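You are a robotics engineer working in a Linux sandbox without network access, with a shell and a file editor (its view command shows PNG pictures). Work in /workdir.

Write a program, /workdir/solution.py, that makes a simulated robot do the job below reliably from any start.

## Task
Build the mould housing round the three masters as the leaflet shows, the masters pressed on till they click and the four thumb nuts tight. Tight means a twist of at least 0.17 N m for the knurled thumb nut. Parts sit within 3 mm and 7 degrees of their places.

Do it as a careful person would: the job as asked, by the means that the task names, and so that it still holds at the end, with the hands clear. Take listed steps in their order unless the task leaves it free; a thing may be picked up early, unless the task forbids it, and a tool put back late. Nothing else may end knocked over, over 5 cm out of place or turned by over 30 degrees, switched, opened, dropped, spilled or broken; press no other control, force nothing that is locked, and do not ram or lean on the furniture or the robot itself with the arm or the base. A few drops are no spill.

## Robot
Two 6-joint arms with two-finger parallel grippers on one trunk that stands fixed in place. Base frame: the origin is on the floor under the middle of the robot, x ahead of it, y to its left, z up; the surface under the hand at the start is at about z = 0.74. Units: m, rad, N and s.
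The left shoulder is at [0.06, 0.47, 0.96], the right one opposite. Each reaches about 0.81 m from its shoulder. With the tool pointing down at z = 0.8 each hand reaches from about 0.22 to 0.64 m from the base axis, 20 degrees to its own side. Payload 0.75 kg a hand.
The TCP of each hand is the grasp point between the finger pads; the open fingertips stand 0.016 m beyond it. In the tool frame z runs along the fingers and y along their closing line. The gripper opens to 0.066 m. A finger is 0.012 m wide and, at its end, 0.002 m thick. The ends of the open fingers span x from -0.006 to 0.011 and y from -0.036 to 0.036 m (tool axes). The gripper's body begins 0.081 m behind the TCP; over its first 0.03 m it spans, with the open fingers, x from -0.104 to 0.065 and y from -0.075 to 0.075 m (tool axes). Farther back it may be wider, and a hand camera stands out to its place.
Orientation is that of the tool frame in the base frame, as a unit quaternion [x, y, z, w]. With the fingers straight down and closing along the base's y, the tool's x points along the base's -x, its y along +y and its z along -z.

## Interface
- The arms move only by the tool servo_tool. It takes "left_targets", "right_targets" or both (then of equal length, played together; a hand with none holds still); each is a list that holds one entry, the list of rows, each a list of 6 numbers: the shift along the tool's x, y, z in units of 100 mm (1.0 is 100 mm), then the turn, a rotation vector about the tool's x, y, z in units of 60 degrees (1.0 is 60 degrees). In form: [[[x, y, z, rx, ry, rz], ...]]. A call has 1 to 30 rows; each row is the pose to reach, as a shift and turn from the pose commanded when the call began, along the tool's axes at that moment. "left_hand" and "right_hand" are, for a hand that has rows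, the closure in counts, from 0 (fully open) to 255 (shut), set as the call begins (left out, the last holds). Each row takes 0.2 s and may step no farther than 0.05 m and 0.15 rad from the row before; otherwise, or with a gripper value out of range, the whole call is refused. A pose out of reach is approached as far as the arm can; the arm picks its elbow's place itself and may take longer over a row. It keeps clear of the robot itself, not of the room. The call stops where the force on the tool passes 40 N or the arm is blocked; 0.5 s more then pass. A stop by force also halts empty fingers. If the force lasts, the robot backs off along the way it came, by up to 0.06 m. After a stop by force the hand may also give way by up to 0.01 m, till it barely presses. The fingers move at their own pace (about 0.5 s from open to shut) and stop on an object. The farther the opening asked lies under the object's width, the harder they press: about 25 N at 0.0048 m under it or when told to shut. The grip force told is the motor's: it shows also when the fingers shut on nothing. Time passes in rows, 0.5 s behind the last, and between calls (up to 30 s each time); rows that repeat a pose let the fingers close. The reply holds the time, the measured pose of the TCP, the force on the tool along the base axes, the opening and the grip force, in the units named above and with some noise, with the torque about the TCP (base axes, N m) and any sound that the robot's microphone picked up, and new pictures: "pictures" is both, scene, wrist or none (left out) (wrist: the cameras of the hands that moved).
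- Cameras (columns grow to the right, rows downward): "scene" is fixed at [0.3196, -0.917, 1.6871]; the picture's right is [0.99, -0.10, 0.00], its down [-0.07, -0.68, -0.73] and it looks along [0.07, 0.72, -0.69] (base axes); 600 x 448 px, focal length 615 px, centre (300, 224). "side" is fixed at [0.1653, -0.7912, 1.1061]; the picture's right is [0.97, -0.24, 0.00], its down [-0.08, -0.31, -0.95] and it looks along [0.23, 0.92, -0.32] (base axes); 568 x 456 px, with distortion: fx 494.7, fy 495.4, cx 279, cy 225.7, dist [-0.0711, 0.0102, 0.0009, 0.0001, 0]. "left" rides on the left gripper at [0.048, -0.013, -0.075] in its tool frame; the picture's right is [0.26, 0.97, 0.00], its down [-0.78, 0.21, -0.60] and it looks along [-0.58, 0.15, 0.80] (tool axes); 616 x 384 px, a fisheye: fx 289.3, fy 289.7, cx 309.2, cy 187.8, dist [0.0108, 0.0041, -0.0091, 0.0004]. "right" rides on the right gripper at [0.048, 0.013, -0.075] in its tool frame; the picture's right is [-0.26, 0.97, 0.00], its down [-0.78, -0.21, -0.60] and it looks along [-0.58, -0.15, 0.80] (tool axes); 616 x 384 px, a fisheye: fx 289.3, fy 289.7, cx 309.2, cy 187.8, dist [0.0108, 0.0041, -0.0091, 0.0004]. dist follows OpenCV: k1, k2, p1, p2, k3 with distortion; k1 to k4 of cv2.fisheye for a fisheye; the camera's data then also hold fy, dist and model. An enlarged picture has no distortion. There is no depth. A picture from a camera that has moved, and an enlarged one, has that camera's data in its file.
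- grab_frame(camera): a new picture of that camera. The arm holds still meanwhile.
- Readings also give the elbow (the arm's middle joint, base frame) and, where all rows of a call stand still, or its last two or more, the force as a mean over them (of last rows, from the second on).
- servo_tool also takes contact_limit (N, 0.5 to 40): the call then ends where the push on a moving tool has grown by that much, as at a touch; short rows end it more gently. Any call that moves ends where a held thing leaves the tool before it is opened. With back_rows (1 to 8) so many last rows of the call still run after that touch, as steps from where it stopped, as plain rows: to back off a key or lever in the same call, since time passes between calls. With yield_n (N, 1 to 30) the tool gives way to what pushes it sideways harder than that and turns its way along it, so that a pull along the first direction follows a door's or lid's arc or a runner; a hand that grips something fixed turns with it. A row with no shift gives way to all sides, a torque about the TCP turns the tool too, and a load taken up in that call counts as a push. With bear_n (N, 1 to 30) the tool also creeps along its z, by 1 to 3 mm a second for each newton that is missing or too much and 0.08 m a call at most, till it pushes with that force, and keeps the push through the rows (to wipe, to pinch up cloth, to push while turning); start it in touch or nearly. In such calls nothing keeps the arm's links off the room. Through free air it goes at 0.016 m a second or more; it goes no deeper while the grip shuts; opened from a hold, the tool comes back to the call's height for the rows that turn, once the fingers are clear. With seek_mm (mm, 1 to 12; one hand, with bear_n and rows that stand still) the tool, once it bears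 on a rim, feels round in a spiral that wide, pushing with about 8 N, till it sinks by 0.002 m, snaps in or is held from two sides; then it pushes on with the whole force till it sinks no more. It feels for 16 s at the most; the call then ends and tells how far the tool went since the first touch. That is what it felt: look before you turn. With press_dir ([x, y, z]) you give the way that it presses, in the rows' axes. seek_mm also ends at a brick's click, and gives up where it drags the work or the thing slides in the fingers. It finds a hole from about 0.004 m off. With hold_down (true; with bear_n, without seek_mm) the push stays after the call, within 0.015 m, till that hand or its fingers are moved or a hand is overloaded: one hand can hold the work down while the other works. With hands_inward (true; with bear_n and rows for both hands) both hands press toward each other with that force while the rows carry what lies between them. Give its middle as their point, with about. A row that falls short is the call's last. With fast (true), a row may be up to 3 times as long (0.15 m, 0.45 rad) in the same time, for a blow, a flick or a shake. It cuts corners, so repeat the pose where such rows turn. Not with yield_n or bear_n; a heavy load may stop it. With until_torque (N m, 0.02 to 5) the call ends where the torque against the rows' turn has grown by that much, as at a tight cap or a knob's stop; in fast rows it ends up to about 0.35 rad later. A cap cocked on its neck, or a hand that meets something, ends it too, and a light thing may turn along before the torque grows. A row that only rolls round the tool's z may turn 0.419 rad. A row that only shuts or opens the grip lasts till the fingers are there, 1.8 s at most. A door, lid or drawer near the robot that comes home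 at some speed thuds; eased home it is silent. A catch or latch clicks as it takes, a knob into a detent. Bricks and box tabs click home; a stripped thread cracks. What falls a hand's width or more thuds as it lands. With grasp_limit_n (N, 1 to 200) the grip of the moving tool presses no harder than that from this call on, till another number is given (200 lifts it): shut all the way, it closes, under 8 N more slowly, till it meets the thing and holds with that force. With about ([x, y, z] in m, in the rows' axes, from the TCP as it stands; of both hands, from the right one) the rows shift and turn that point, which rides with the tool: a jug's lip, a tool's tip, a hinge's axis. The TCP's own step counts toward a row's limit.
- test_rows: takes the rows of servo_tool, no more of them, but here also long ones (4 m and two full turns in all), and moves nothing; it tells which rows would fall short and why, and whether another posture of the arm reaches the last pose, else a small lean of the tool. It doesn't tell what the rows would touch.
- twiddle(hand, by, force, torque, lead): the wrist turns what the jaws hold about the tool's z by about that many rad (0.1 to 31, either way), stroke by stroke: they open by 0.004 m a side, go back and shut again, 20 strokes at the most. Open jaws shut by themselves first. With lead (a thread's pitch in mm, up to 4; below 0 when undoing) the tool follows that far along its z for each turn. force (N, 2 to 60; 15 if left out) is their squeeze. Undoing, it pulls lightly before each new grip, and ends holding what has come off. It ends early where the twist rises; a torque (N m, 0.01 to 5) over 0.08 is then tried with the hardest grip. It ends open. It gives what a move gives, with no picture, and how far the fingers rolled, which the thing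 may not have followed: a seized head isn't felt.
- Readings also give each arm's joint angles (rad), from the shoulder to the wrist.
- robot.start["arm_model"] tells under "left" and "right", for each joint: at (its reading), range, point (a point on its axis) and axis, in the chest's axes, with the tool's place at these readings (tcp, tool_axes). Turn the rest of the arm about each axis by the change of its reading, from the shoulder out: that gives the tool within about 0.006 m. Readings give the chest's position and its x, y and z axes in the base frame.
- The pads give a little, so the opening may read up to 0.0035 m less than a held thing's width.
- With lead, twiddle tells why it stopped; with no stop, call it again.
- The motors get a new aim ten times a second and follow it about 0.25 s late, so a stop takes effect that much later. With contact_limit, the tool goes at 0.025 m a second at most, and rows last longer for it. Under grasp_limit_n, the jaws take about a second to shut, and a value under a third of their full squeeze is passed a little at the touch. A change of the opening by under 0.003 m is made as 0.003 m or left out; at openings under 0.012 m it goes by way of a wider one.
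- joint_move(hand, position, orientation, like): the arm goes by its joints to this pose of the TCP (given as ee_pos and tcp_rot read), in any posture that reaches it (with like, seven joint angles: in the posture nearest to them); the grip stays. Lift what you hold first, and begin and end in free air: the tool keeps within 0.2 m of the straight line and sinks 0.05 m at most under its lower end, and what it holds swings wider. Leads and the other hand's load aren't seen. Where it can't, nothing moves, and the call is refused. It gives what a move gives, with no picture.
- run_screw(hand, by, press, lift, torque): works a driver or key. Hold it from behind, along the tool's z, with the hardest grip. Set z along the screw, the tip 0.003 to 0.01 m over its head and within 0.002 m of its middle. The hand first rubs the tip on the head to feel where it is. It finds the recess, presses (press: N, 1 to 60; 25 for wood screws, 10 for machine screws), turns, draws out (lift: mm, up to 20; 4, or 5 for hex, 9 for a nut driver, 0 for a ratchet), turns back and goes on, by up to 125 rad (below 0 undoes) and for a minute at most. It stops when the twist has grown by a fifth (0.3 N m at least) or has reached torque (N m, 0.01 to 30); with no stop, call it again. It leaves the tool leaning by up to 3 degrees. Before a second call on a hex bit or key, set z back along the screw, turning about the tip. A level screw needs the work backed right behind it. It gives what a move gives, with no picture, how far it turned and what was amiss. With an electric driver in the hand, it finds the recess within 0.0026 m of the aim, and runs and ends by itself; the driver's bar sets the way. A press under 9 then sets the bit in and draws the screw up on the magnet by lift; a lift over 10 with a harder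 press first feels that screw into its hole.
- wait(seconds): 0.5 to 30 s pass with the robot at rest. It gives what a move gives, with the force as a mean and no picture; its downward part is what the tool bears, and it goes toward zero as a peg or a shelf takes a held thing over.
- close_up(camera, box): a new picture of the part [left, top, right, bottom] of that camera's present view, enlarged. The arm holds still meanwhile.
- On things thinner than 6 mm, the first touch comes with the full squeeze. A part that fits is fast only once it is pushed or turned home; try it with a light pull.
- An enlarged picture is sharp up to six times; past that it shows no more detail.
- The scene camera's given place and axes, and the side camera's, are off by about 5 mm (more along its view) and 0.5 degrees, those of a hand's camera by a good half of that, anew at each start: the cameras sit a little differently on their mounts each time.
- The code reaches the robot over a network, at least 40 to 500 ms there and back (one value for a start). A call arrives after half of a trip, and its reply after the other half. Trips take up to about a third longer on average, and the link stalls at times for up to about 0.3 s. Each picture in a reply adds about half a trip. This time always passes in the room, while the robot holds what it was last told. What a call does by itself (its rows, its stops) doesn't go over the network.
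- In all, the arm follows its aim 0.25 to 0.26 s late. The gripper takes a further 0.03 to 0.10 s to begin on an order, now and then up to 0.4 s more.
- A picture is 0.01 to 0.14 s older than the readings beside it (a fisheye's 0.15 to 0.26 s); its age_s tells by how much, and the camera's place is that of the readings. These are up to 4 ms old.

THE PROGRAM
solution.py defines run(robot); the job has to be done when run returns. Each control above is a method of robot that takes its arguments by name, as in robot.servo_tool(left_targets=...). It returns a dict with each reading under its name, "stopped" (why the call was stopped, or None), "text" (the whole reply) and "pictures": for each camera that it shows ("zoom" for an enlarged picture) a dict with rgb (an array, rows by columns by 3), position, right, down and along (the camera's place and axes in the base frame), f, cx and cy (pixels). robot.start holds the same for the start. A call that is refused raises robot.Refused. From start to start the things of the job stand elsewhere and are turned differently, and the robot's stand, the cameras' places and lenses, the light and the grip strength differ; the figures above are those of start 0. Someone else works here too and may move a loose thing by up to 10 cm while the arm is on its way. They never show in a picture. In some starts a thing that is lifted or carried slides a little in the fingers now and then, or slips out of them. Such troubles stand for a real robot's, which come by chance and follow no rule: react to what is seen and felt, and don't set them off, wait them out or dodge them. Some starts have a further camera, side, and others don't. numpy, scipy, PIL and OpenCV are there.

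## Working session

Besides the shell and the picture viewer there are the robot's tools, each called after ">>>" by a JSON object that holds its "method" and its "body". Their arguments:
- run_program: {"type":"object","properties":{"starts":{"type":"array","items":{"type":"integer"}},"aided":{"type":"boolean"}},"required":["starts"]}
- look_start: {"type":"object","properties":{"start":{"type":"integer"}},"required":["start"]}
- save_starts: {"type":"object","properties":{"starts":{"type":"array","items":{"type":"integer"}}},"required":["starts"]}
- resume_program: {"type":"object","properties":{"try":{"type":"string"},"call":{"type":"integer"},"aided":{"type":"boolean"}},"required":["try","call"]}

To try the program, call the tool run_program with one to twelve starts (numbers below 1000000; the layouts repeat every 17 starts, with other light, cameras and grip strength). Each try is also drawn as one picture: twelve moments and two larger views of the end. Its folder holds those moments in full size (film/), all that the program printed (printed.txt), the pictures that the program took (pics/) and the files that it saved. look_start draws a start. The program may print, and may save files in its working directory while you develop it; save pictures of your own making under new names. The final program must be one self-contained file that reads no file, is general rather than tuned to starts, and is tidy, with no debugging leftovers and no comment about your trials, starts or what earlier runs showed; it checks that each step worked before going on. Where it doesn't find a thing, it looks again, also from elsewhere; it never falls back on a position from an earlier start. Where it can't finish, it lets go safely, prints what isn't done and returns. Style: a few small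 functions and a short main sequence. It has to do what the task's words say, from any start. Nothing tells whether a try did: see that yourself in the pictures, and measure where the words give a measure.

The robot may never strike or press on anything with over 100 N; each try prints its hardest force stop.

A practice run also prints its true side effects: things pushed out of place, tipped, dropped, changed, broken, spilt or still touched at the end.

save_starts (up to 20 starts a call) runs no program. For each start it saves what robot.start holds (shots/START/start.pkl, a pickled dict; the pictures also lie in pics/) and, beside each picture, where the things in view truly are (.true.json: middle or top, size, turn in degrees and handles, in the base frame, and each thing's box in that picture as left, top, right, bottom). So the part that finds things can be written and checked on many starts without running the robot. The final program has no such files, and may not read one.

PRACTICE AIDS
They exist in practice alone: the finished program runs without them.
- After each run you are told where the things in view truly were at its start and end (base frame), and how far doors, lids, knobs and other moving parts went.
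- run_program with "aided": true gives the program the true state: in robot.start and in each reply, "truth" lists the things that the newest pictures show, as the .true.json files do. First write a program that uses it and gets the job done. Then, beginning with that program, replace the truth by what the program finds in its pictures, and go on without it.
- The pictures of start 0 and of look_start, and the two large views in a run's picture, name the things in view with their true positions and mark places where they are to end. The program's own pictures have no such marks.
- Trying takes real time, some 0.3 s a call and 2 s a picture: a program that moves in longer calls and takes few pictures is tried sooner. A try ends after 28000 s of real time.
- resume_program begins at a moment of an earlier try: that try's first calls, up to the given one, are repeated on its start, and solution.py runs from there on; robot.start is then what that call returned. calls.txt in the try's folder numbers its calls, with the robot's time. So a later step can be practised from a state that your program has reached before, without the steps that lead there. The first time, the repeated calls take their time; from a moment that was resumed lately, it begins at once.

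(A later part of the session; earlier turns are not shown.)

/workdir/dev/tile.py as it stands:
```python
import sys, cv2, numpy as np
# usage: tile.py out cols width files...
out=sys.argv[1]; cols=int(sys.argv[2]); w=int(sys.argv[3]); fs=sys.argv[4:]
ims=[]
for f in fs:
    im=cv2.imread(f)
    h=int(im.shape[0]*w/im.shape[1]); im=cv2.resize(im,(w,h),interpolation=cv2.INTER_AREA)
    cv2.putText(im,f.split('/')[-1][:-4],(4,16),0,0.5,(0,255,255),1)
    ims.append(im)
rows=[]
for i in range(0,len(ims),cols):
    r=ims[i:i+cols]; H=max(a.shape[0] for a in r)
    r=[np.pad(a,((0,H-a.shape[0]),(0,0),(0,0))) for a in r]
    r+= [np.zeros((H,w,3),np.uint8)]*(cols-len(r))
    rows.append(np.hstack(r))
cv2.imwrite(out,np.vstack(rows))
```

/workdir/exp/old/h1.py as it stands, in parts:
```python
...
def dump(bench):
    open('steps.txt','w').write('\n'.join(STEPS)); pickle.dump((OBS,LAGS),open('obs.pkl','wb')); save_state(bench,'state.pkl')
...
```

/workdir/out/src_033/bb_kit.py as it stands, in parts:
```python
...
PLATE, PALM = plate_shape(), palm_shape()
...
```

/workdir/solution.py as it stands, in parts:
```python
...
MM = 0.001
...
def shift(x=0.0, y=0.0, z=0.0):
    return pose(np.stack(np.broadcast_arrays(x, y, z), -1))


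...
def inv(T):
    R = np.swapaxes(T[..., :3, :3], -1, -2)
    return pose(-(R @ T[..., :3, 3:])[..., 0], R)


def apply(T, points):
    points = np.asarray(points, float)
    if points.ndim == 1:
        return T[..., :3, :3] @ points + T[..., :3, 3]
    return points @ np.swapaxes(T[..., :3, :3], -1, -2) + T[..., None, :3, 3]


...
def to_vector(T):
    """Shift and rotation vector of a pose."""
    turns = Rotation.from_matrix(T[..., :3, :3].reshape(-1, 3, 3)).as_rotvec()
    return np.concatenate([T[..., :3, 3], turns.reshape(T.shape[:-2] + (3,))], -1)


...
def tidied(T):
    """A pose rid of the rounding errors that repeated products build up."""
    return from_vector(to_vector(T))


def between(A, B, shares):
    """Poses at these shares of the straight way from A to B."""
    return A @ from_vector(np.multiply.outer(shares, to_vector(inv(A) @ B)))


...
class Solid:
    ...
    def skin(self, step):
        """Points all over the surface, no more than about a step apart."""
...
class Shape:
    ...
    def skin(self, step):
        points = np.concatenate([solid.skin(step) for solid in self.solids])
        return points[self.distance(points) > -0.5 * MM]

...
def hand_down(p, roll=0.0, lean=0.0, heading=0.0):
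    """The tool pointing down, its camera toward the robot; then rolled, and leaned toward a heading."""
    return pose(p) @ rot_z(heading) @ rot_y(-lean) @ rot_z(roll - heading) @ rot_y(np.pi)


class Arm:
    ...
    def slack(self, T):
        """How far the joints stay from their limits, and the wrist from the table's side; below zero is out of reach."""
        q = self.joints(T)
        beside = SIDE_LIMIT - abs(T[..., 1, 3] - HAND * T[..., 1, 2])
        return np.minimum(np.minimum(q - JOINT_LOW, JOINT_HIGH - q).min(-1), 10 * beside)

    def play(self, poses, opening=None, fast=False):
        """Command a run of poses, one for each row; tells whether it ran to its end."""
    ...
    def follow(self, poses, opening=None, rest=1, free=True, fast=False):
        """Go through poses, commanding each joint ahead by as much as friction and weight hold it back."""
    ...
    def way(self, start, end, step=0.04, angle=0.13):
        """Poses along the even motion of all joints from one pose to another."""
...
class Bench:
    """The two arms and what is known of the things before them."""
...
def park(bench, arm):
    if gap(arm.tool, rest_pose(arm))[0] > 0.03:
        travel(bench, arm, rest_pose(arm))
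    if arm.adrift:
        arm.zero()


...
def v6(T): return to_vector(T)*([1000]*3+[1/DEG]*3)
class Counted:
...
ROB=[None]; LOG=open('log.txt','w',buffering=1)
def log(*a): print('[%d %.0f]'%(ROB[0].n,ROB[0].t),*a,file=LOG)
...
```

```bash
cd /workdir/runs; awk -F'[][]' '$2>=905 && $2<=962' 033_start71/steps.txt | cut -c1-100; grep "byframe\| plate " 033_start71/log.txt | awk -F'[][ ]' '$2>=900 && $2<=1000' | cut -c1-120
```

```text
[906] r dz -2.0 h 7.5 miss [-2.4  0. ] rot [-0.5  0.1  0.4] load 1.1 w 22.9
[907] r dz -2.0 h 7.3 miss [1.6 1.6] rot [ 0.1 -0.7  0.1] load 1.7 w 22.9
[908] r dz -2.0 h 6.8 miss [1.2 1.1] rot [-0.1 -0.6  0.2] load 1.8 w 22.9
[909] r dz -2.0 h 5.4 miss [ 1.6 -0.1] rot [-0.1 -0.5 -0.4] load 2.5 w 22.9
[910] r dz -1.2 h 3.3 miss [-0.2  1.1] rot [ 0.2  0.1 -0.3] load 1.8 w 22.9
[911] r dz 0.0 h 2.4 miss [-0.1  0.2] rot [-0.1  0.1 -0.2] load 1.2 w 22.9
[912] r dz -1.5 h 0.6 miss [-0.3 -0.1] rot [-0.3  0.2 -0.3] load 1.8 w 22.3
[913] r dz -1.5 h 0.5 miss [-0.2 -0.1] rot [-0.2  0.  -0.2] load 3.2 w 22.3
[914] r dz -1.5 h 0.1 miss [1.4 0.6] rot [ 0.1 -0.5 -0.2] load 4.9 w 22.3
[915] r dz -1.5 h 0.0 miss [1.6 0.7] rot [ 0.1 -0.6 -0.2] load 6.3 w 22.3
[916] r dz -1.5 h 0.0 miss [1.4 0.6] rot [ 0.2 -0.4  0.5] load 5.0 w 22.3
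[917] r dz -1.5 h 0.0 miss [1.5 0.6] rot [ 0.2 -0.4  0.5] load 5.9 w 22.3
[918] r dz 9.5 h 0.2 miss [ 0.3 -0.8] rot [-0.1 -0.1  0.5] load 3.0 w 22.3
[919] r dz 0.0 h 0.2 miss [ 0.  -1.2] rot [-0.2  0.   0.3] load 1.5 w 22.3
[920] r dz 0.0 h 0.5 miss [ 0.  -1.5] rot [-0.3  0.1  0.1] load 1.0 w 22.3
[921] r dz 0.0 h 0.3 miss [-0.4 -1.4] rot [-0.1  0.3 -0. ] load 0.6 w 22.3
[922] r dz 0.0 h 0.4 miss [-0.4 -1.3] rot [-0.   0.4 -0. ] load -0.4 w 22.3
[923] r dz 0.0 h 0.4 miss [ 0.6 -0.9] rot [ 0.3  0.3 -0.3] load 1.8 w 22.3
[924] r dz 0.0 h 0.3 miss [ 0.6 -0.8] rot [ 0.3  0.2 -0.3] load 1.5 w 22.3
[925] r dz 0.0 h 0.3 miss [0.4 0. ] rot [ 0.4  0.2 -0.2] load 1.1 w 22.3
[926] r dz -1.5 h 0.3 miss [0.1 0.3] rot [ 0.4  0.2 -0.1] load 2.0 w 22.3
[927] r dz -1.5 h 0.3 miss [0.1 0.3] rot [ 0.4  0.2 -0.1] load 2.2 w 22.3
[928] r dz -1.5 h 0.0 miss [ 1.1 -0.2] rot [ 0.2 -0.2  0. ] load 2.3 w 22.3
[929] r dz 0.0 h -0.1 miss [ 1.2 -0.2] rot [ 0.2 -0.2  0. ] load 3.0 w 22.3
[930] r dz 0.0 h 0.2 miss [0.1 0.1] rot [ 0.4  0.2 -0. ] load 3.0 w 22.3
[931] r dz -1.5 h 0.1 miss [0.  0.3] rot [0.5 0.2 0. ] load 4.2 w 22.3
[932] r dz -1.5 h 0.1 miss [0.3 0.7] rot [ 0.6  0.3 -0.1] load 4.5 w 22.3
[933] r dz -1.5 h 0.0 miss [0.7 1. ] rot [ 0.7  0.1 -0.2] load 5.1 w 22.3
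[934] r dz 11.0 h 0.0 miss [0.1 0. ] rot [ 0.1  0.3 -0. ] load 1.4 w 22.3
[935] r dz -1.5 h 0.1 miss [-0.2 -0.2] rot [-0.   0.4 -0. ] load 1.1 w 22.3
[936] r dz -1.5 h 0.1 miss [-0.2 -0.2] rot [-0.   0.4 -0. ] load 1.7 w 22.3
[937] r dz -1.5 h 0.1 miss [0.1 0.1] rot [0.1 0.3 0.1] load 1.7 w 22.3
[938] r dz -1.5 h -0.0 miss [0.5 0.5] rot [0.2 0.1 0. ] load 2.7 w 22.3
[939] r dz -1.5 h 0.1 miss [0.7 0.6] rot [0.4 0.  0.1] load 3.4 w 22.3
[940] r dz 0.0 h 0.1 miss [0.7 0.6] rot [0.4 0.  0.1] load 3.9 w 22.3
[941] r dz -1.5 h 0.1 miss [0.8 0.7] rot [0.4 0.  0.1] load 3.9 w 22.3
[942] r dz -1.5 h 0.1 miss [1.7 1.3] rot [ 0.5 -0.3 -0. ] load 7.1 w 22.3
[943] r dz 12.5 h 0.1 miss [-0.7 -1. ] rot [-0.2  0.5  0.1] load 1.1 w 22.3
[944] r dz 0.0 h 0.0 miss [-1.1 -1.4] rot [-0.4  0.7  0.2] load -0.6 w 22.3
[945] r dz 0.0 h 0.2 miss [-0.9 -1.1] rot [-0.2  0.5  0.1] load -0.7 w 22.3
[946] r dz 0.0 h 0.6 miss [ 0.  -0.3] rot [ 0.   0.3 -0. ] load -0.4 w 22.3
[947] r dz -1.5 h 0.7 miss [0.2 0.1] rot [0.2 0.2 0. ] load 0.9 w 22.3
[948] r dz -1.5 h 0.3 miss [0.4 0.4] rot [ 0.3  0.1 -0.1] load 0.6 w 22.3
[949] r dz -1.5 h 0.2 miss [0.7 0.8] rot [ 0.3  0.1 -0.1] load 1.3 w 22.3
[950] r dz 0.0 h 0.1 miss [0.7 1. ] rot [ 0.4  0.  -0. ] load 4.1 w 22.3
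[951] r dz -1.5 h -0.0 miss [1.  1.1] rot [ 0.5 -0.1 -0.1] load 5.7 w 22.3
[952] r dz 8.0 h 0.9 miss [-2.  -0.8] rot [-0.1  0.7 -0. ] load -0.3 w 22.3
[953] r dz 0.0 h 1.6 miss [-0.4 -0.9] rot [-0.2  0.4  0.1] load 0.3 w 22.3
[954] r dz 0.0 h 3.7 miss [ 0.6 -0.2] rot [-0.2  0.1  0. ] load -0.4 w 22.3
[955] r dz 0.0 h 3.8 miss [ 0.7 -0.1] rot [-0.1  0.1  0.1] load 0.3 w 22.3
[956] r dz 0.0 h 3.8 miss [ 0.6 -0.1] rot [-0.1  0.1  0.1] load 0.0 w 22.3
[957] r dz 0.0 h 2.9 miss [0.3 0.1] rot [ 0.2  0.3 -0.2] load 0.2 w 22.3
[959] r dz 8.0 h -1.5 miss [-3.  -1.6] rot [-0.6  0.8  0. ] load -3.9 w 35.1
[960] r dz 4.5 h 1.1 miss [-2.3 -1.9] rot [-0.7  0.6  0.2] load -4.6 w 35.1
[961] r dz 4.5 h 6.1 miss [-0.9 -0.7] rot [-0.3  0.1  0.1] load -4.7 w 35.1
[904 1035]    79 byframe [  -1.    -2.6   47.9    0.3 -179.9] sup 0.56 117
[904 1035]    80 plate [-1.1 -1.9  0.   0.   0.1] sup 0.72 96
[963 1082]    81 byframe [  -1.2   -2.7   47.9    0.3 -180. ] sup 0.60 79
[963 1082]    82 plate [-1.4 -1.9  0.   0.  -0. ] sup 0.87 18
[997 1141]    84 byframe [  -0.    -2.2   47.9    0.3 -180. ] sup 0.64 1171
[997 1141]    85 plate [-0.3 -1.4 -0.   0.  -0.1] sup 0.73 1195
```

```bash
cd /workdir; cat dev/nuts.py; for s in runs/033_start*; do echo == $s; sed -n '/=== slot 12/,$p' $s/log.txt | grep -A0 "gate\| end h\|TROUBLE\|seat " | sed 's/TROUBLE.*persist:[0-9]*/!!/' | awk '{printf "%s | ", $0} /end h|!!/ {print ""}' | sed 's/  */ /g' | cut -c1-200; done | head -90
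```

```text
import sys,re,glob,numpy as np
def nums(s): return np.array([float(x) for x in re.findall(r'-?\d+\.?\d*',s)])
for d in sorted(glob.glob('runs/%s_start*'%sys.argv[1])):
    L=open(d+'/log.txt').read().split('\n'); slot=-1; plate=np.zeros(5); seat=None; line=''
    print('##',d.split('start')[1],'L%d'%(int(d.split('start')[1])%17))
    for l in L:
        m=re.search(r'=== slot (\d+)',l)
        if m: slot=int(m.group(1))
        if slot<12: continue
        n=l[1:].split(' ')[0]
        m=re.search(r'seat (\w+) lean (\d+) \[(.*)\]',l)
        if m: seat=nums(m.group(3)); print(line); line=' s%d %s%s @%s'%(slot,m.group(1)[0],m.group(2),n); st=0
        m=re.search(r' (plate|byframe) \[(.*)\] sup ([\d.]+) (\d+)',l)
        if m and m.group(1)=='plate': plate=nums(m.group(2)); psup=m.group(3)
        m=re.search(r'gate h ([-\d.]+) stray ([\d.]+)',l)
        if m: line+=' |g%.1f'%float(m.group(2))
        m=re.search(r'end h ([-\d.]+) stray ([\d.]+) load ([-\d.]+)',l)
        if m: line+=' h%.1f s%.1f'%(float(m.group(1)),float(m.group(2))); st=1
        m=re.search(r'nut (held)? fit \[(.*?)\] sup ([\d.]+)',l)
        if m and seat is not None and st:
            f=nums(m.group(2)); a=np.radians(plate[4]); R=np.array([[np.cos(a),np.sin(a)],[-np.sin(a),np.cos(a)]]); o=R@(f[:2]-plate[:2])-seat[:2]
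            if m.group(1) and st==1: line+=' [%.1f %.1f z%.1f]'%(*o,f[2]); st=2
            elif not m.group(1): line+=' FREE[%.1f %.1f z%.1f t%.0f %s]'%(*o,f[2],f[3],m.group(3)); st=0
        if 'TROUBLE' in l: line+=' !!'+re.sub(r'.*persist:\d+ ','',l)[:28]+'@'+n; st=0
        m=re.search(r'TIGHT.*turned (\d+) (\w+) span (\d+) lean (\d+)',l)
        if m: line+=' TIGHT %s sp%s l%s'%(m.group(1),m.group(3),m.group(4))
    print(line)
== runs/033_start69
[820 1154] seat right lean 14 [ 45. -75. 62.1] | -- | [831 1169] gate h 4.7 stray 0.25 load -0.7 w 23.3 | [841 1180] end h 0.5 stray 0.13 load -2.4 w 22.9 | 
-- | [951 1442] seat left lean 15 [45. 75. 62.1] | -- | [965 1460] gate h 3.2 stray 0.47 load -0.3 w 22.2 | [976 1472] end h -0.4 stray 0.34 load 3.9 w 22.2 | 
-- | [1077 1653] seat right lean 13 [-45. -75. 62.1] | -- | [1096 1677] gate h 1.3 stray 1.21 load 5.1 w 22.2 | [1106 1688] end h 0.9 stray 0.34 load 4.8 w 22.2 | 
-- | [1203 1867] seat left lean 30 [-45. 75. 62.1] | -- | [1221 1896] gate h 3.5 stray 1.33 load 3.3 w 24.1 | [1232 1908] end h 3.5 stray 0.43 load 0.5 w 24.1 | 
== runs/033_start70
[887 1020] seat left lean 30 [ 45. -75. 62.1] | -- | [896 1031] gate h 2.5 stray 0.16 load 0.7 w 23.8 | [903 1036] end h 0.1 stray 0.47 load 4.2 w 23.6 | 
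-- | [1107 1395] seat left lean 1 [45. 75. 62.1] | -- | [1121 1410] gate h 2.9 stray 0.47 load 0.2 w 22.1 | [1132 1419] end h 0.5 stray 0.59 load -0.5 w 22.1 | 
-- | [1221 1560] seat right lean 30 [-45. -75. 62.1] | -- | [1243 1581] gate h 1.6 stray 0.71 load 0.8 w 22.1 | [1250 1587] end h 0.1 stray 0.14 load 0.6 w 22.1 | 
-- | [1383 1872] !! the nut is not where it was | 
-- | [1432 1956] seat left lean 2 [-45. 75. 62.1] | -- | [1447 1973] gate h 4.7 stray 0.50 load 0.2 w 22.3 | [1466 1988] end h -0.1 stray 0.84 load 2.3 w 22.3 | 
== runs/033_start71
[901 1031] seat right lean 29 [ 45. -75. 62.1] | -- | [911 1042] gate h 2.4 stray 0.19 load 1.2 w 22.9 | [957 1077] end h 2.9 stray 0.35 load 0.2 w 22.3 | 
-- | [964 1082] !! the nut is not seen in its place | 
-- | [1011 1165] seat right lean 31 [ 45. -75. 62.1] | -- | [1028 1180] gate h 1.1 stray 0.84 load 2.4 w 23.8 | [1034 1185] end h 1.4 stray 0.61 load 1.1 w 23.8 | 
-- | [1189 1472] seat left lean 14 [45. 75. 62.1] | -- | [1199 1481] gate h 2.4 stray 0.34 load 0.5 w 22.6 | [1208 1488] end h -0.2 stray 0.75 load 1.3 w 22.3 | 
-- | [1310 1704] seat right lean 30 [-45. -75. 62.1] | -- | [1312 1713] !! the right arm was stopped on its way | 
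-- | [1364 1798] seat right lean 40 [-45. -75. 62.1] | -- | [1378 1814] gate h 3.1 stray 0.46 load 0.8 w 22.3 | [1386 1820] end h 1.9 stray 0.44 load 6.3 w 22.3 | 
-- | [1465 1955] !! no way is found to take the nut to its place | 
-- | [1502 2025] !! no way is found to take the nut to its place | 
-- | [1532 2083] !! no way is found to take the nut to its place | 
-- | [1562 2141] !! no way is found to take the nut to its place | 
-- | [1592 2199] !! no way is found to take the nut to its place | 
-- | [1622 2257] !! no way is found to take the nut to its place | 
-- | [1652 2316] !! no way is found to take the nut to its place | 
== runs/033_start72
[859 1068] seat left lean 30 [ 45. -75. 62.1] | -- | [875 1085] gate h -0.5 stray 0.44 load 4.7 w 22.1 | [880 1089] end h -0.5 stray 0.40 load 2.6 w 22.1 | 
-- | [994 1364] seat left lean 41 [45. 75. 62.1] | -- | [1006 1383] gate h 3.0 stray 0.23 load 2.5 w 23.7 | [1012 1389] end h 1.8 stray 0.56 load 2.6 w 23.7 | 
-- | [1106 1548] seat right lean 15 [-45. -75. 62.1] | -- | [1118 1563] gate h 3.4 stray 0.30 load 0.5 w 23.7 | [1129 1573] end h -0.0 stray 0.91 load 2.3 w 23.7 | 
-- | [1218 1755] seat right lean 50 [-45. 75. 62.1] | -- | [1229 1772] gate h 3.7 stray 0.45 load 1.9 w 22.1 | [1235 1778] end h 1.4 stray 0.22 load 1.4 w 22.1 | 
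== runs/033_start74
[1039 1418] seat right lean 16 [ 45. -75. 62.1] | -- | [1054 1439] gate h 1.8 stray 0.22 load 0.6 w 23.8 | [1062 1447] end h 0.2 stray 0.68 load 2.2 w 23.6 | 
-- | [1164 1668] seat left lean 15 [45. 75. 62.1] | -- | [1181 1689] gate h 4.3 stray 0.68 load -1.4 w 23.8 | [1200 1709] end h -0.7 stray 0.18 load 0.3 w 23.8 | 
-- | [1301 1885] seat right lean 1 [-45. -75. 62.1] | -- | [1313 1901] gate h 3.4 stray 0.47 load 1.8 w 22.2 | [1319 1907] end h 0.8 stray 0.39 load 2.0 w 22.2 | 
-- | [1400 2061] seat right lean 29 [-45. 75. 62.1] | -- | [1411 2075] gate h 3.0 stray 0.15 load 0.6 w 23.4 | [1438 2104] end h 0.5 stray 0.84 load 0.1 w 22.2 | 
== runs/033_start75
[857 974] seat right lean 15 [ 45. -75. 62.1] | -- | [868 990] gate h 4.0 stray 0.26 load 1.3 w 22.3 | [884 1003] end h 1.8 stray 0.27 load 1.8 w 22.3 | 
-- | [983 1221] seat left lean 15 [45. 75. 62.1] | -- | [1002 1240] gate h 3.7 stray 0.21 load -0.1 w 23.8 | [1018 1254] end h -0.5 stray 0.65 load 4.8 w 23.5 | 
-- | [1025 1259] !! the nut is not seen in its place | 
-- | [1145 1469] seat right lean 14 [-45. -75. 62.1] | -- | [1162 1486] gate h 4.2 stray 0.68 load -0.2 w 23.8 | [1175 1497] end h 2.1 stray 0.20 load 2.9 w 22.3 | 
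-- | [1284 1652] seat right lean 42 [-45. 75. 62.1] | -- | [1302 1672] gate h 2.4 stray 0.41 load 0.6 w 22.1 | [1307 1676] end h 2.3 stray 0.33 load 2.3 w 22.1 | 
== runs/033_start76
[929 1358] seat right lean 15 [ 45. -75. 62.1] | -- | [938 1374] gate h 4.8 stray 0.25 load 1.2 w 22.3 | [948 1385] end h 0.6 stray 0.46 load 2.4 w 22.3 | 
-- | [1047 1637] seat left lean 29 [45. 75. 62.1] | -- | [1055 1649] gate h 4.5 stray 0.14 load 1.8 w 23.8 | [1063 1658] end h 0.0 stray 0.18 load 4.4 w 23.6 | 
-- | [1156 1831] seat right lean 15 [-45. -75. 62.1] | -- | [1168 1848] gate h 4.6 stray 0.48 load 1.5 w 23.8 | [1180 1862] end h 0.7 stray 0.39 load 2.3 w 23.8 | 
-- | [1289 2067] !! the nut is not seen in the hand | 
-- | [1350 2189] seat left lean 41 [-45. 75. 62.1] | -- | [1360 2205] !! the left arm was stopped | 
== runs/033_start77
[1039 1389] seat right lean 16 [ 45. -75. 62.1] | -- | [1049 1403] !! the right arm was stopped | 
-- | [1181 1709] seat left lean 15 [45. 75. 62.1] | -- | [1198 1728] gate h 4.3 stray 0.74 load 0.1 w 23.5 | [1224 1752] end h 0.8 stray 1.13 load -1.9 w 22.8 | 
-- | [1324 1915] seat right lean 13 [-45. -75. 62.1] | -- | [1342 1935] gate h 4.1 stray 0.21 load 1.0 w 22.4 | [1352 1944] end h 0.9 stray 0.19 load 6.1 w 22.4 | 
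-- | [1454 2105] seat right lean 41 [-45. 75. 62.1] | -- | [1455 2107] !! the right arm was stopped on its way | 
-- | [1492 2180] !! the nut is not where it was | 
-- | [1572 2317] !! the left arm was stopped | 
-- | [1622 2405] seat left lean 50 [-45. 75. 62.1] | -- | [1637 2422] gate h 2.6 stray 0.38 load 1.1 w 22.4 | [1645 2429] end h 0.3 stray 0.07 load 2.7 w 22.4 | 
== runs/033_start78
[1011 1152] seat left lean 40 [ 45. -75. 62.1] | -- | [1021 1161] gate h 2.0 stray 0.19 load 1.3 w 22.0 | [1027 1166] end h 0.9 stray 0.37 load 2.0 w 22.0 | 
-- | [1035 1172] !! the right hand cannot turn the nut | 
-- | [1069 1234] !! the right hand cannot turn the nut | 
-- | [1099 1292] !! the right hand cannot turn the nut | 
-- | [1129 1351] !! the right hand cannot turn the nut | 
-- | [1159 1409] !! the right hand cannot turn the nut | 
-- | [1189 1468] !! the right hand cannot turn the nut | 
-- | [1219 1527] !! the right hand cannot turn the nut | 
== runs/033_start81
== runs/033_start82
[832 1086] seat left lean 29 [ 45. -75. 62.1] | -- | [844 1100] gate h 2.6 stray 0.42 load 1.2 w 23.7 | [852 1107] end h -0.1 stray 0.80 load 0.4 w 22.4 | 
-- | [909 1243] !! the right arm was stopped at the nut | 
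-- | [1049 1521] seat left lean 1 [45. 75. 62.1] | -- | [1061 1541] gate h 4.6 stray 0.23 load 1.5 w 23.7 | [1066 1546] end h 1.3 stray 0.76 load 7.0 w 22.1 | 
-- | [1092 1588] !! the nut is not seen on its stud | 
-- | [1173 1729] seat left lean 40 [45. 75. 62.1] | -- | [1181 1740] gate h 4.4 stray 0.31 load 1.7 w 22.1 | [1188 1747] end h -0.1 stray 0.22 load 3.1 w 22.1 | 
-- | [1279 1902] seat right lean 14 [-45. -75. 62.1] | -- | [1295 1921] gate h 2.3 stray 0.95 load 4.8 w 22.7 | [1320 1944] end h 2.2 stray 0.60 load -0.7 w 22.4 | 
-- | [1444 2186] seat left lean 1 [-45. 75. 62.1] | -- | [1462 2210] gate h 1.1 stray 0.53 load -2.6 w 23.7 | [1467 2214] end h 1.1 stray 0.34 load -0.1 w 23.7 | 
== runs/033_start84
[1257 1436] seat left lean 40 [ 45. -75. 62.1] | -- | [1271 1450] gate h 1.3 stray 0.69 load 3.2 w 23.5 | [1287 1463] end h 1.5 stray 1.86 load -1.6 w 22.3 | 
-- | [1307 1490] !! the right arm was stopped | 
-- | [1577 1931] seat left lean 15 [45. 75. 62.1] | -- | [1596 1956] gate h 1.5 stray 0.79 load 2.7 w 23.5 | [1601 1960] end h 1.2 stray 0.46 load 1.3 w 23.5 | 
-- | [1721 2183] seat right lean 30 [-45. -75. 62.1] | -- | [1740 2207] gate h 4.2 stray 0.57 load 1.7 w 22.3 | [1745 2211] end h 4.1 stray 0.60 load 2.1 w 22.3 | 
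-- | [1844 2452] !! the nut is not where it was | 
-- | [1928 2576] seat left lean 36 [-45. 75. 62.1] | -- | [1945 2595] gate h 1.0 stray 0.76 load 3.1 w 22.3 | [1952 2601] end h 0.3 stray 0.84 load 1.1 w 22.3 | 
-- | [1960 2607] !! the nut is not seen in its place | 
-- | [1996 2677] !! no way is found to take the nut to its place | 
-- | [2050 2764] seat left lean 16 [-45. 75. 62.1] | -- | [2070 2781] gate h 4.0 stray 0.43 load 1.4 w 22.3 | [2085 2793] end h -4.7 stray 0.78 load 2.1 w 22.3 | 
-- | [2109 2813] gate h 2.9 stray 1.01 load 0.5 w 22.3 | [2120 2822] end h -4.7 stray 0.87 load 2.4 w 22.3 | 
-- | [2142 2840] gate h 3.5 stray 0.34 load 0.2 w 22.3 | [2161 2855] end h -3.7 stray 0.60 load -1.1 w 22.3 | 
-- | [2177 2868] gate h 4.0 stray 0.21 load 2.4 w 22.3 | [2183 2873] end h -4.4 stray 0.25 load 3.8 w 22.3 | 
[2189 2879] !! the nut does not go in | 
-- | [2288 3016] seat left lean 39 [-45. 75. 62.1] | -- | [2300 3032] gate h 2.1 stray 0.28 load 3.2 w 22.3 | [2305 3036] end h 2.0 stray 0.56 load 3.1 w 22.3 | 
-- | [2312 3041] !! the nut is not seen in its place | 
```

```bash
cd /workdir/runs; awk -F'[][ ]' '$2>=1920 && $2<=2360' 033_start84/log.txt | cut -c1-150 | grep -v "gate\|STOCK"; sed -n '/=== slot 13/,/=== slot 14/p' 033_start82/log.txt | cut -c1-150 | head -24
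```

```text
[1928 2576]    170 nut held fit [-156.6 -184.5   37.6   85.9  150.3] sup 0.49 72 change [-3.5 -0.4  1.4  0.4 -3.8  0. ]
[1928 2576]    seat left lean 36 [-45.   75.   62.1]
[1931 2584]    171 nut held fit [-52.4  76.6  80.5   0.6  13.9] sup 0.50 72 change [ 0.6  0.  -0.4  0.2  0.  -0. ]
[1932 2584]    172 byframe [ -9.2   1.2  48.    0.1 178.8] sup 0.48 114
[1932 2584]    173 plate [-7.6  2.2 -0.1  0.  -1. ] sup 0.74 87
[1952 2601]     end h 0.3 stray 0.84 load 1.1 w 22.3
[1959 2607]    174 byframe [ -9.3   1.4  48.    0.1 178.6] sup 0.65 106
[1959 2607]    175 plate [-8.4  2.1 -0.1  0.  -1.4] sup 0.88 12
[1960 2607]    176 nut  fit [-53.1  77.9  61.1   0.1  13.6] sup 0.19 88 change [-1.6  0.1 -0.9  0.  -0.   0. ]
[1960 2607] TROUBLE seat:2137 < fill:2145 < persist:2194 the nut is not seen in its place
[1993 2666]    177 byframe [ -9.2   1.   48.    0.1 178.9] sup 0.60 1136
[1993 2666]    178 plate [-8.   2.2 -0.1  0.  -1.1] sup 0.71 619
[1993 2666]    nut [-46, 79, 58, 25, 58]
[1993 2666]  plan nut [-46.  79.  58.  25.  58.]  cost 1.3 left angle 15 w 25 cpu 133
[1996 2677]    179 nut  fit [-47.   79.   58.   26.3  25. ] sup 0.63 63 change [-0.7  0.2 -0.3  1.3  0.6  0. ]
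[1996 2677]  plan nut [ -45.   80.    6.  180. -125.]  cost inf left angle 0 w 25 cpu 134
[1996 2677] TROUBLE carry:2117 < seat:2127 < fill:2145 < persist:2194 no way is found to take the nut to its place
[2030 2740]    180 byframe [ -9.2   1.2  48.    0.1 178.8] sup 0.56 1274
[2030 2740]    181 plate [-8.   2.4 -0.1  0.  -1.3] sup 0.56 892
[2030 2740]    nut [-47, 80, 58, 25, 29]
[2030 2740]  plan nut [-47.  80.  58.  25.  29.]  cost 1.4 left angle 15 w 25 cpu 141
[2032 2748]    182 nut  fit [-47.9  79.7  61.2  26.3  14.1] sup 0.62 88 change [-2.2  0.8  2.4  4.   0.4 -0.7]
[2050 2764]    183 nut held fit [-46.9  79.8  99.2  27.1  13.9] sup 0.57 60 change [ 1.4 -0.  -1.  -0.2  0.9  0. ]
[2050 2764]    seat left lean 16 [-45.   75.   62.1]
[2052 2767]    184 nut held fit [-46.4  77.6  80.1   0.7 -31.4] sup 0.62 60 change [ 0.6  0.1 -0.6  0.5 -0.  -0. ]
[2053 2767]    185 byframe [ -9.1   1.5  48.    0.1 178.6] sup 0.49 156
[2053 2767]    186 plate [-7.7  2.2 -0.1  0.  -1.3] sup 0.88 217
[2085 2793]     end h -4.7 stray 0.78 load 2.1 w 22.3
[2094 2801]    187 nut held fit [-48.2  76.   82.4   0.  -31.5] sup 0.60 60 change [ 0.2  0.1 -0.2  0.2 -0.1  0. ]
[2095 2801]    188 byframe [-10.1   1.9  48.    0.1 178.8] sup 0.43 169
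[2095 2801]    189 plate [-8.6  2.6 -0.1  0.  -1. ] sup 0.88 220
[2120 2822]     end h -4.7 stray 0.87 load 2.4 w 22.3
[2129 2829]    190 nut held fit [-49.3  77.2  82.5   0.2 -31.4] sup 0.62 60 change [ 0.1  0.1 -0.1  0.1 -0.2  0. ]
[2130 2829]    191 byframe [-10.4   2.3  48.    0.1 179.1] sup 0.49 169
[2130 2829]    192 plate [-9.   2.9 -0.1  0.  -0.8] sup 0.87 217
[2161 2855]     end h -3.7 stray 0.60 load -1.1 w 22.3
[2168 2861]    193 nut held fit [-49.5  78.2  81.4   0.1 -31. ] sup 0.64 60 change [-0.   0.   0.1  0.1 -0.   0. ]
[2169 2861]    194 byframe [-10.5   2.1  48.    0.1 179.1] sup 0.51 164
[2169 2861]    195 plate [-9.1  2.8 -0.1  0.  -0.8] sup 0.87 217
[2183 2873]     end h -4.4 stray 0.25 load 3.8 w 22.3
[2189 2879] TROUBLE insert:1834 < carry:2112 < seat:2127 < fill:2145 < persist:2194 the nut does not go in
[2197 2889]    196 nut held fit [-145.4  233.7   10.9    0.3   89.4] sup 0.58 60 change [ 0.3 -0.1 -2.4 -0.1 -0.6  0. ]
[2211 2901]    197 nut  fit [-145.1  234.2   -8.     0.8   89.1] sup 0.56 88 change [-1.   0.2 -2.5  0.7  0.4 -0.6]
[2244 2960]    198 byframe [-11.2   2.7  48.    0.1 180. ] sup 0.58 1276
[2244 2960]    199 plate [-10.    3.8  -0.2   0.    0.1] sup 0.69 893
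[2244 2960]    nut [-145, 237, -6, 0, 0]
[2244 2960]  plan nut [-145.  237.   -6.    0.    0.]  cost 0.6 left angle 0 w 25 cpu 149
[2246 2968]    200 nut  fit [-144.7  234.3   -6.7    0.9   -0.3] sup 0.42 87 change [-0.2 -2.2 -1.2  0.1  0.9 -0.6]
[2246 2968]  plan nut [-145.  234.   -6.  180.  180.]  cost 8.4 left angle 130 w 25 cpu 151
[2248 2974]    201 nut  fit [-145.4  234.2   -5.7  179.4  178.8] sup 0.64 141 change [ 0.7 -0.1  0.2  0.3  0.5  0.8]
[2260 2984]    202 nut held fit [-145.4  233.3   25.7  178.9 -135.7] sup 0.72 108 change [-0.9  0.2  0.3 -0.  -0.2 -0. ]
[2260 2984]    rest left lean 40 [424.6 326.7 763. ]
[2262 2989]    203 nut held fit [-143.4  234.6   19.5   90.1 -105.1] sup 0.57 108 change [ 0.3  0.  -0.  -0.   0.3 -0. ]
[2275 3001]    204 nut  fit [-145.9  235.5    0.1   89.6 -105. ] sup 0.56 125 change [-0.2  0.3 -0.1 -0.1  0.4 -0.1]
[2275 3001]  plan nut [-146.  236.    0.   90. -105.]  cost 3.5 left angle 40 w 25 cpu 152
[2277 3006]    205 nut  fit [-146.4  233.6   -0.    89.8 -104.7] sup 0.54 87 change [-0.2 -0.   1.9  0.3 -0.2  0.3]
[2288 3016]    206 nut held fit [-146.   234.6   33.1   88.7 -104.5] sup 0.55 58 change [-0.5  0.2 -1.4  0.   1.2 -0. ]
[2288 3016]    seat left lean 39 [-45.   75.   62.1]
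[2291 3024]    207 nut held fit [ -83.7   67.8   79.4    0.6 -164.8] sup 0.56 58 change [ 0.1 -0.1  1.5  0.4  1.  -0. ]
[2292 3024]    208 byframe [-11.7   2.4  47.9   0.1 179.8] sup 0.75 108
[2292 3024]    209 plate [-10.6   3.1  -0.2   0.   -0.3] sup 0.82 120
[2305 3036]     end h 2.0 stray 0.56 load 3.1 w 22.3
[2311 3041]    210 byframe [-11.4   2.3  47.9   0.1 179.9] sup 0.81 81
[2311 3041]    211 plate [-10.2   3.   -0.2   0.   -0.1] sup 0.95 90
[2312 3041]    212 nut  fit [ -55.    78.4   63.     0.  -165.1] sup 0.25 72 change [-0.1 -0.3  1.1 -0.   0.  -0. ]
[2312 3041] TROUBLE seat:2137 < fill:2145 < persist:2194 the nut is not seen in its place
[2346 3104]    213 byframe [ -11.6    2.7   47.9    0.1 -180. ] sup 0.59 1173
[2346 3104]    214 plate [-10.3   3.9  -0.2   0.    0.1] sup 0.74 606
[2346 3104]    nut [-55, 79, 61, 2, 0]
[2352 3122]     hold h 4.7 stray 0.92 load 15.9 w 0.0
[2353 3122]    215 byframe [-11.5   2.8  47.9   0.1 179.8] sup 0.80 81
[2353 3122]    216 plate [-10.3   3.4  -0.2   0.   -0.1] sup 0.91 119
[2354 3122]    217 nut  fit [-55.2  78.7  62.8   0.   -0.6] sup 0.64 87 change [-0.1 -0.3  1.6 -0.   0.   0. ]
[2360 3128]    218 nut  fit [-55.5  78.1  63.    0.2  -0.6] sup 0.64 87 change [-0.3 -0.5  0.2 -0.2  0.1 -0. ]
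[1000 1449] === slot 13 nut
[1000 1449]  plan nut [-105. -379.  -16.    0.  120.]  cost 5.3 right angle 15 w 25 cpu 82
[1003 1462]    96 nut  fit [-107.9 -377.2  -15.6    0.4  120. ] sup 0.75 87 change [ 2.6  1.3  0.9  0.4 -0.2 -0.4]
[1014 1473]    97 nut held fit [-108.7 -379.7   16.4    0.6  -75.1] sup 0.83 60 change [ 1.2 -0.2 -1.6  0.1  0.3 -0. ]
[1014 1473]    rest right lean 15 [326.8  25.6 757.4]
[1017 1480]    98 nut held fit [-145.   -67.6   13.3    0.2   59.6] sup 0.78 60 change [-0.3  0.1  0.3  0.2 -0.2  0. ]
[1029 1492]    99 nut  fit [-144.3  -65.4   -4.1    0.6   60.3] sup 0.72 88 change [-0.7 -0.   1.4  0.5  0.4  0.4]
[1029 1492]  plan nut [-144.  -65.   -4.    1.   60.]  cost 0.8 left angle 0 w 25 cpu 82
[1033 1505]    100 nut  fit [-144.2  -67.4   -4.9    0.4   60.9] sup 0.65 87 change [-1.6 -1.1 -0.7 -0.9 -0.5  0.6]
[1049 1521]    101 nut held fit [-144.8  -66.8   31.9    0.1  165.9] sup 0.57 70 change [ 0.2  0.1  0.1  0.1 -0.5  0. ]
[1049 1521]    seat left lean 1 [45.  75.  62.1]
[1053 1533]    102 nut held fit [ 41.5  81.4  86.4   0.9 104.8] sup 0.64 70 change [-0.6 -0.1  1.   0.4  0.8  0.1]
[1054 1533]    103 byframe [   0.3    1.6   47.8    0.3 -179.9] sup 0.62 129
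[1054 1533]    104 plate [ 0.5  1.3 -0.   0.   1. ] sup 0.74 167
[1061 1541]     gate h 4.6 stray 0.23 load 1.5 w 23.7
[1066 1546]     end h 1.3 stray 0.76 load 7.0 w 22.1
[1073 1552]    105 byframe [   0.3    1.2   47.8    0.3 -179.8] sup 0.59 110
[1073 1552]    106 plate [ 0.6  0.8 -0.   0.   1. ] sup 0.76 92
[1074 1552]    107 nut  fit [ 44.5  76.4  63.5   0.  106.2] sup 0.61 87 change [-0.2 -0.1  1.4 -0.   0.   0.2]
[1079 1568]     hold h 5.5 stray 2.32 load 15.8 w 0.0
[1080 1568]    108 byframe [   0.4    1.2   47.8    0.3 -179.9] sup 0.76 67
[1080 1568]    109 plate [0.3 1.  0.  0.  0.8] sup 0.86 30
[1081 1568]    110 nut  fit [44.4 76.6 62.4  0.1 -0.4] sup 0.64 87 change [-0.   0.1 -1.1  0.   0.1 -0. ]
[1087 1575]    111 nut  fit [44.4 76.3 62.4  0.2 -0.4] sup 0.65 87 change [ 0.  -0.3 -0.  -0.1  0.1 -0. ]
```

```bash
cd /workdir/runs; python3 /workdir/dev/tile.py /workdir/out/t.jpg 4 450 033_start84/s{171,176,179,184,186,207,212,217}.jpg 033_start82/s{111,112,113}.jpg 033_start82/s107.jpg; awk -F'[][ ]' '$2>=1087 && $2<=1135' 033_start82/log.txt | cut -c1-150;  awk -F'[][]' '$2>=1081 && $2<=1092' 033_start82/steps.txt | cut -c1-150
```

```text
[1087 1575]    111 nut  fit [44.4 76.3 62.4  0.2 -0.4] sup 0.65 87 change [ 0.  -0.3 -0.  -0.1  0.1 -0. ]
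[1092 1588]    112 nut  fit [46.6 75.7 61.9  0.3 -0.4] sup 0.02 87 change [ 2.2 -0.6 -0.1 -0.   0.  -0. ]
[1092 1588] TROUBLE look:1947 < regrip:1969 < stroke:1987 < turn:1997 < tighten:2009 < screw_down:2034 < fill:2152 < persist:2194 the nut is not seen 
[1128 1659]    113 byframe [  -0.2    0.9   47.8    0.3 -179.7] sup 0.67 1200
[1128 1659]    114 plate [-0.2  0.5  0.   0.   0.9] sup 0.71 1113
[1128 1659] STOCK 12 views; missing [] cpu 93
[1128 1659]    nut [-96, -315, -6, 0, -1]; nut [130, -170, -17, 0, 2]; nut [90, 157, -6, 0, -2]
[1128 1659]  plan nut [ 90. 157.  -6.   0.  -2.]  cost 0.9 left angle 15 w 25 cpu 96
[1130 1674]    115 nut  fit [ 89.3 157.8  -8.1   0.5  -2.3] sup 0.57 87 change [-0.8  0.9 -2.5  0.5 -0.2 -0.3]
[1130 1674]  plan nut [ 89. 158.  -6. 180. 178.]  cost 9.0 left angle 130 w 25 cpu 98
[1132 1679]    116 nut  fit [ 90.4 158.2  -5.2 179.1 177. ] sup 0.70 128 change [-1.1  0.5 -0.3 -0.7  0.5  0.7]
[1083] l dz -4.0 h 6.5 miss [0.3 1.8] rot [-0.1  0.1  0. ] load 2.7 w 39.0
[1084] l dz -4.0 h 2.6 miss [0.4 1.8] rot [-0.   0.2  0.1] load 2.9 w 39.0
[1085] l dz -2.1 h -2.5 miss [-0.1  0.8] rot [-0.2  0.1  0.1] load 1.9 w 39.0
[1087]     regrip h -1.4 stray 1.05 load -2.1 w 39.0
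[1088]    turn 167 at 167 [ 1.9  1.2  0.3 -0.  -0.2  0.5] Mv 0.12 w 23.4 ff 32 F [10.4 -5.8  0.9] hold 18
[1089]     regrip h 1.9 stray 1.21 load -0.4 w 38.4
```

View /workdir/out/t.jpg

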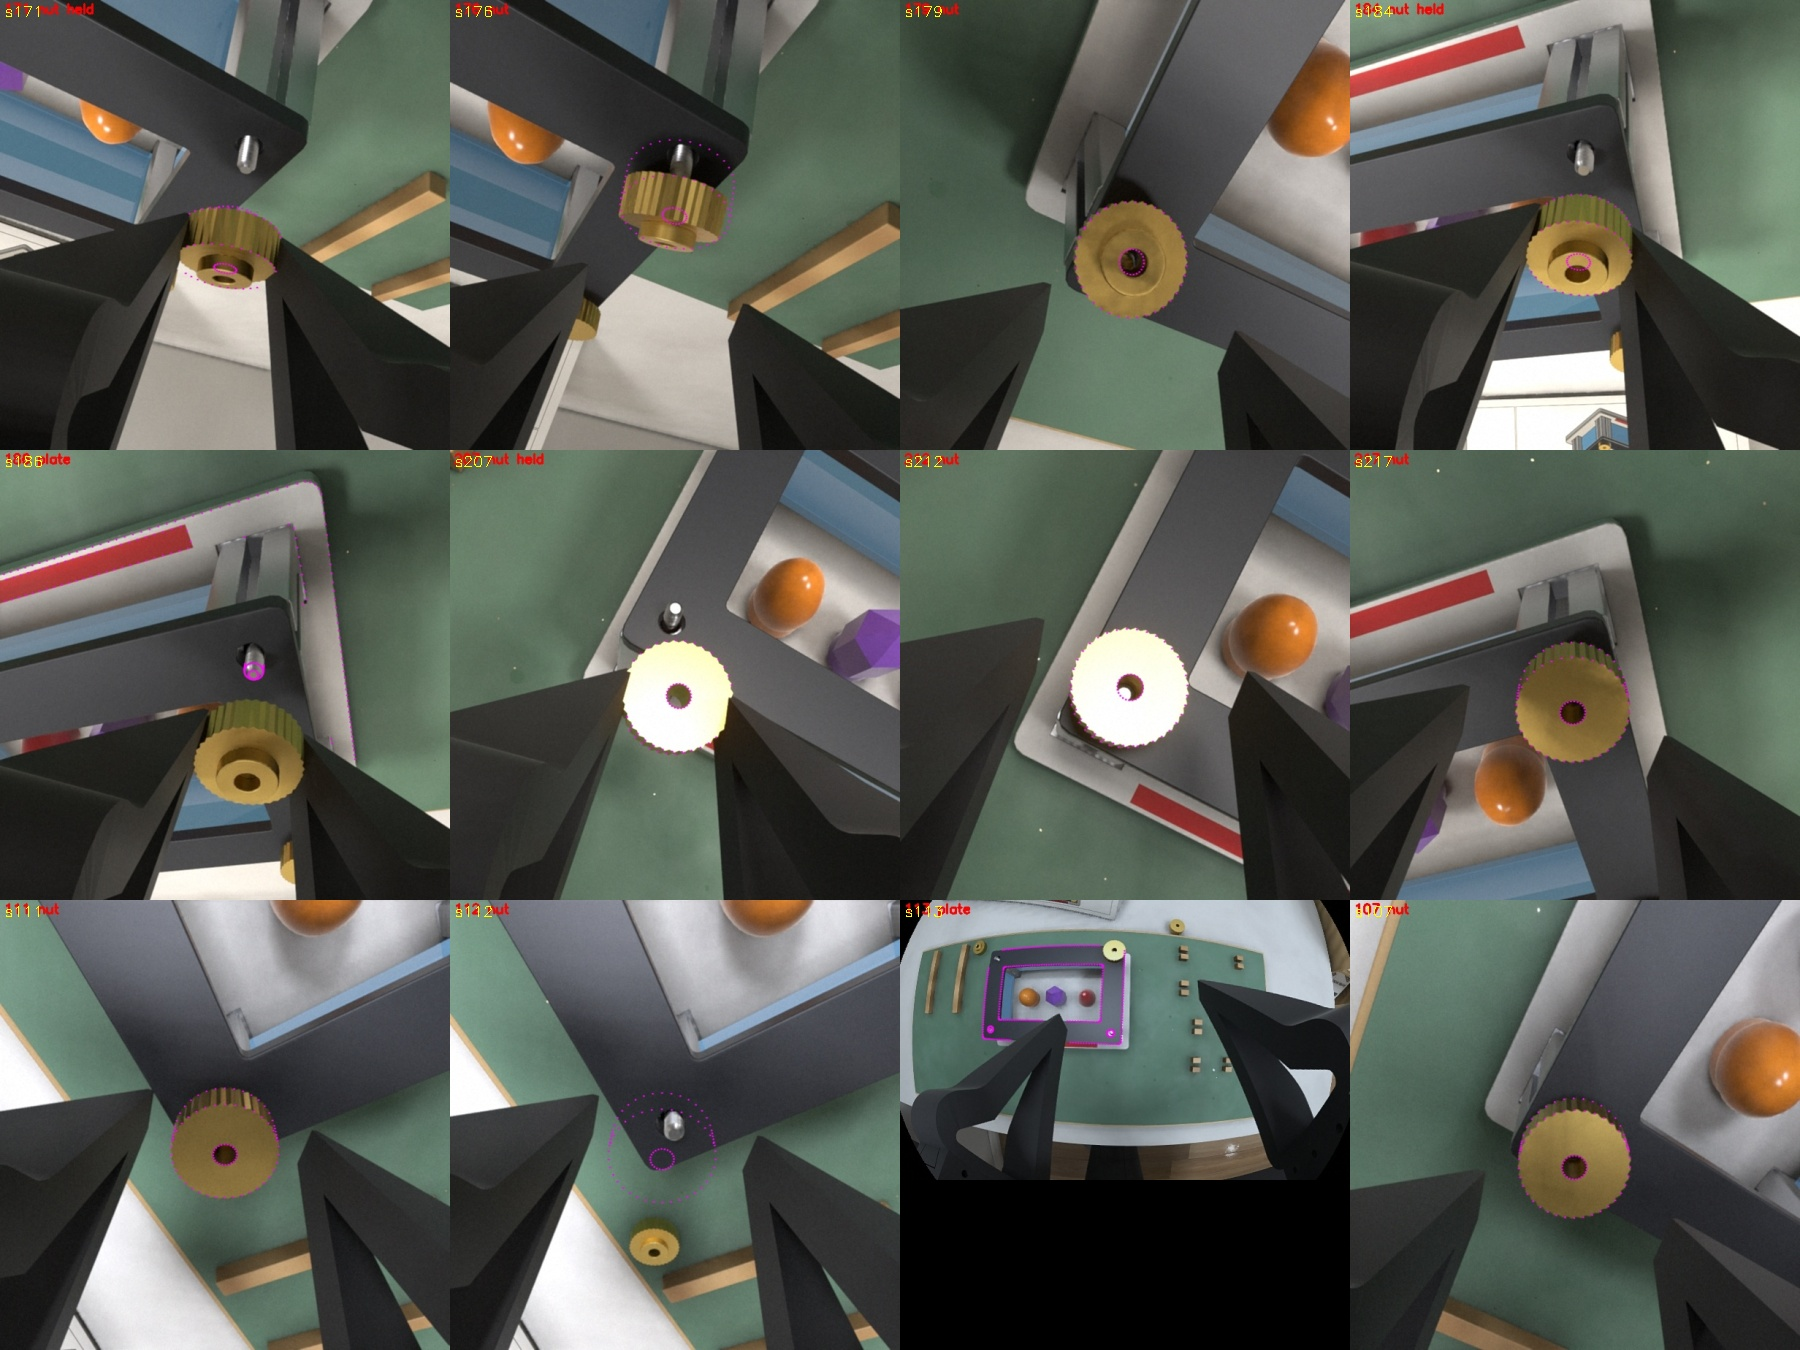

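```bash
cd /workdir; cat mkx.sh; cp solution.py out/solution_033.py; sed -n '/def palm_shape/,/^PLATE/p' src/bb_kit.py; cat > exp/p3.py <<'E'
def run(robot):
    robot=ROB[0]=Counted(robot); b=Bench(robot); rng=np.random.default_rng(0); out=[]
    park(b,b.arms[1]); arm=b.arms[0]
    P=np.r_[PALM.skin(5*MM)]
    while len(out)<260:
        T=hand_down((rng.uniform(.24,.40),rng.uniform(-.1,.42),rng.uniform(.755,.80)),rng.uniform(-3,3),rng.uniform(0,.8),rng.uniform(-2,.6))
        Q=apply(T,P); d=np.hypot(np.maximum(Q[:,0]-.183,0),np.maximum(Q[:,2]-.846,0)).min()
        if not .004<d<.075 or min(arm.slack(T),arm.slack(shift(z=.1)@T))<.08: continue
        ps=np.r_[arm.way(arm.aim,shift(z=.1)@T,.2,.5),between(shift(z=.1)@T,T,np.array([.5,.75,1]))]
        v=to_vector(inv(arm.aim)@ps)
        if np.linalg.norm(v[:,3:],axis=1).max()>3.0: continue
        try: r=robot.test_rows(left_targets=[(v/np.repeat([.1,np.pi/3],3)).tolist()])
        except robot.Refused as e: log('ref',e); out.append(None); continue
        out.append((T,d,r['text'],len(ps))); log('%.3f'%d,len(ps),repr(r['text'][:300]))
    pickle.dump(out,open('out.pkl','wb'))
    T=np.array([[0.944,0.254,0.211,0.342],[0.248,-0.967,0.057,0.036],[0.218,-0.002,-0.976,0.85],[0,0,0,1]]); T=tidied(T)
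    arm.follow(arm.way(arm.tool,shift(z=.1)@T)); arm.follow(arm.way(arm.tool,T))
    for k in range(14):
        arm.play(shift(z=-.005)@arm.target); log(k,v6(arm.aim),v6(arm.read),[l for l in arm.reply['text'].split('\n') if not l.startswith(('left_','right_','chest','time'))],arm.reply['stopped'])
    for k in range(6):
        arm.play(shift(z=.01)@arm.target); log(k,v6(arm.aim),v6(arm.read),[l for l in arm.reply['text'].split('\n') if not l.startswith(('left_','right_','chest','time'))],arm.reply['stopped'])
E
./mkx.sh exp/p3.py ""
```

```text
#!/bin/bash
# ./mkx.sh exp/file.py ["python statements appended"]
cd /workdir; cat src/[a-p]*.py exp/lib.py $1 > solution.py; echo "$2" >> solution.py; python3 -m py_compile solution.py && echo built
def palm_shape():
    """The fingers' rail, both camera housings and the wrist."""
    rail = np.r_[block((-23, 23), (-77, 77), (-73, -112)), block((-40, 30), (-30, 30), (-85, -112))]
    cube = np.r_[block((20, 66), (-26, 26), (-86,)), block((52,), (-26, 26), (-98, -73))]
    box = np.r_[block((-122, -40), (-23, 23), (-110, -141)), block((-106,), (-23, 23), (-93,))]
    return Shape([], [rail, cube, box, block((-40, 40), (-40, 40), (-110, -240))])


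PLATE, PALM = plate_shape(), palm_shape()
built
```

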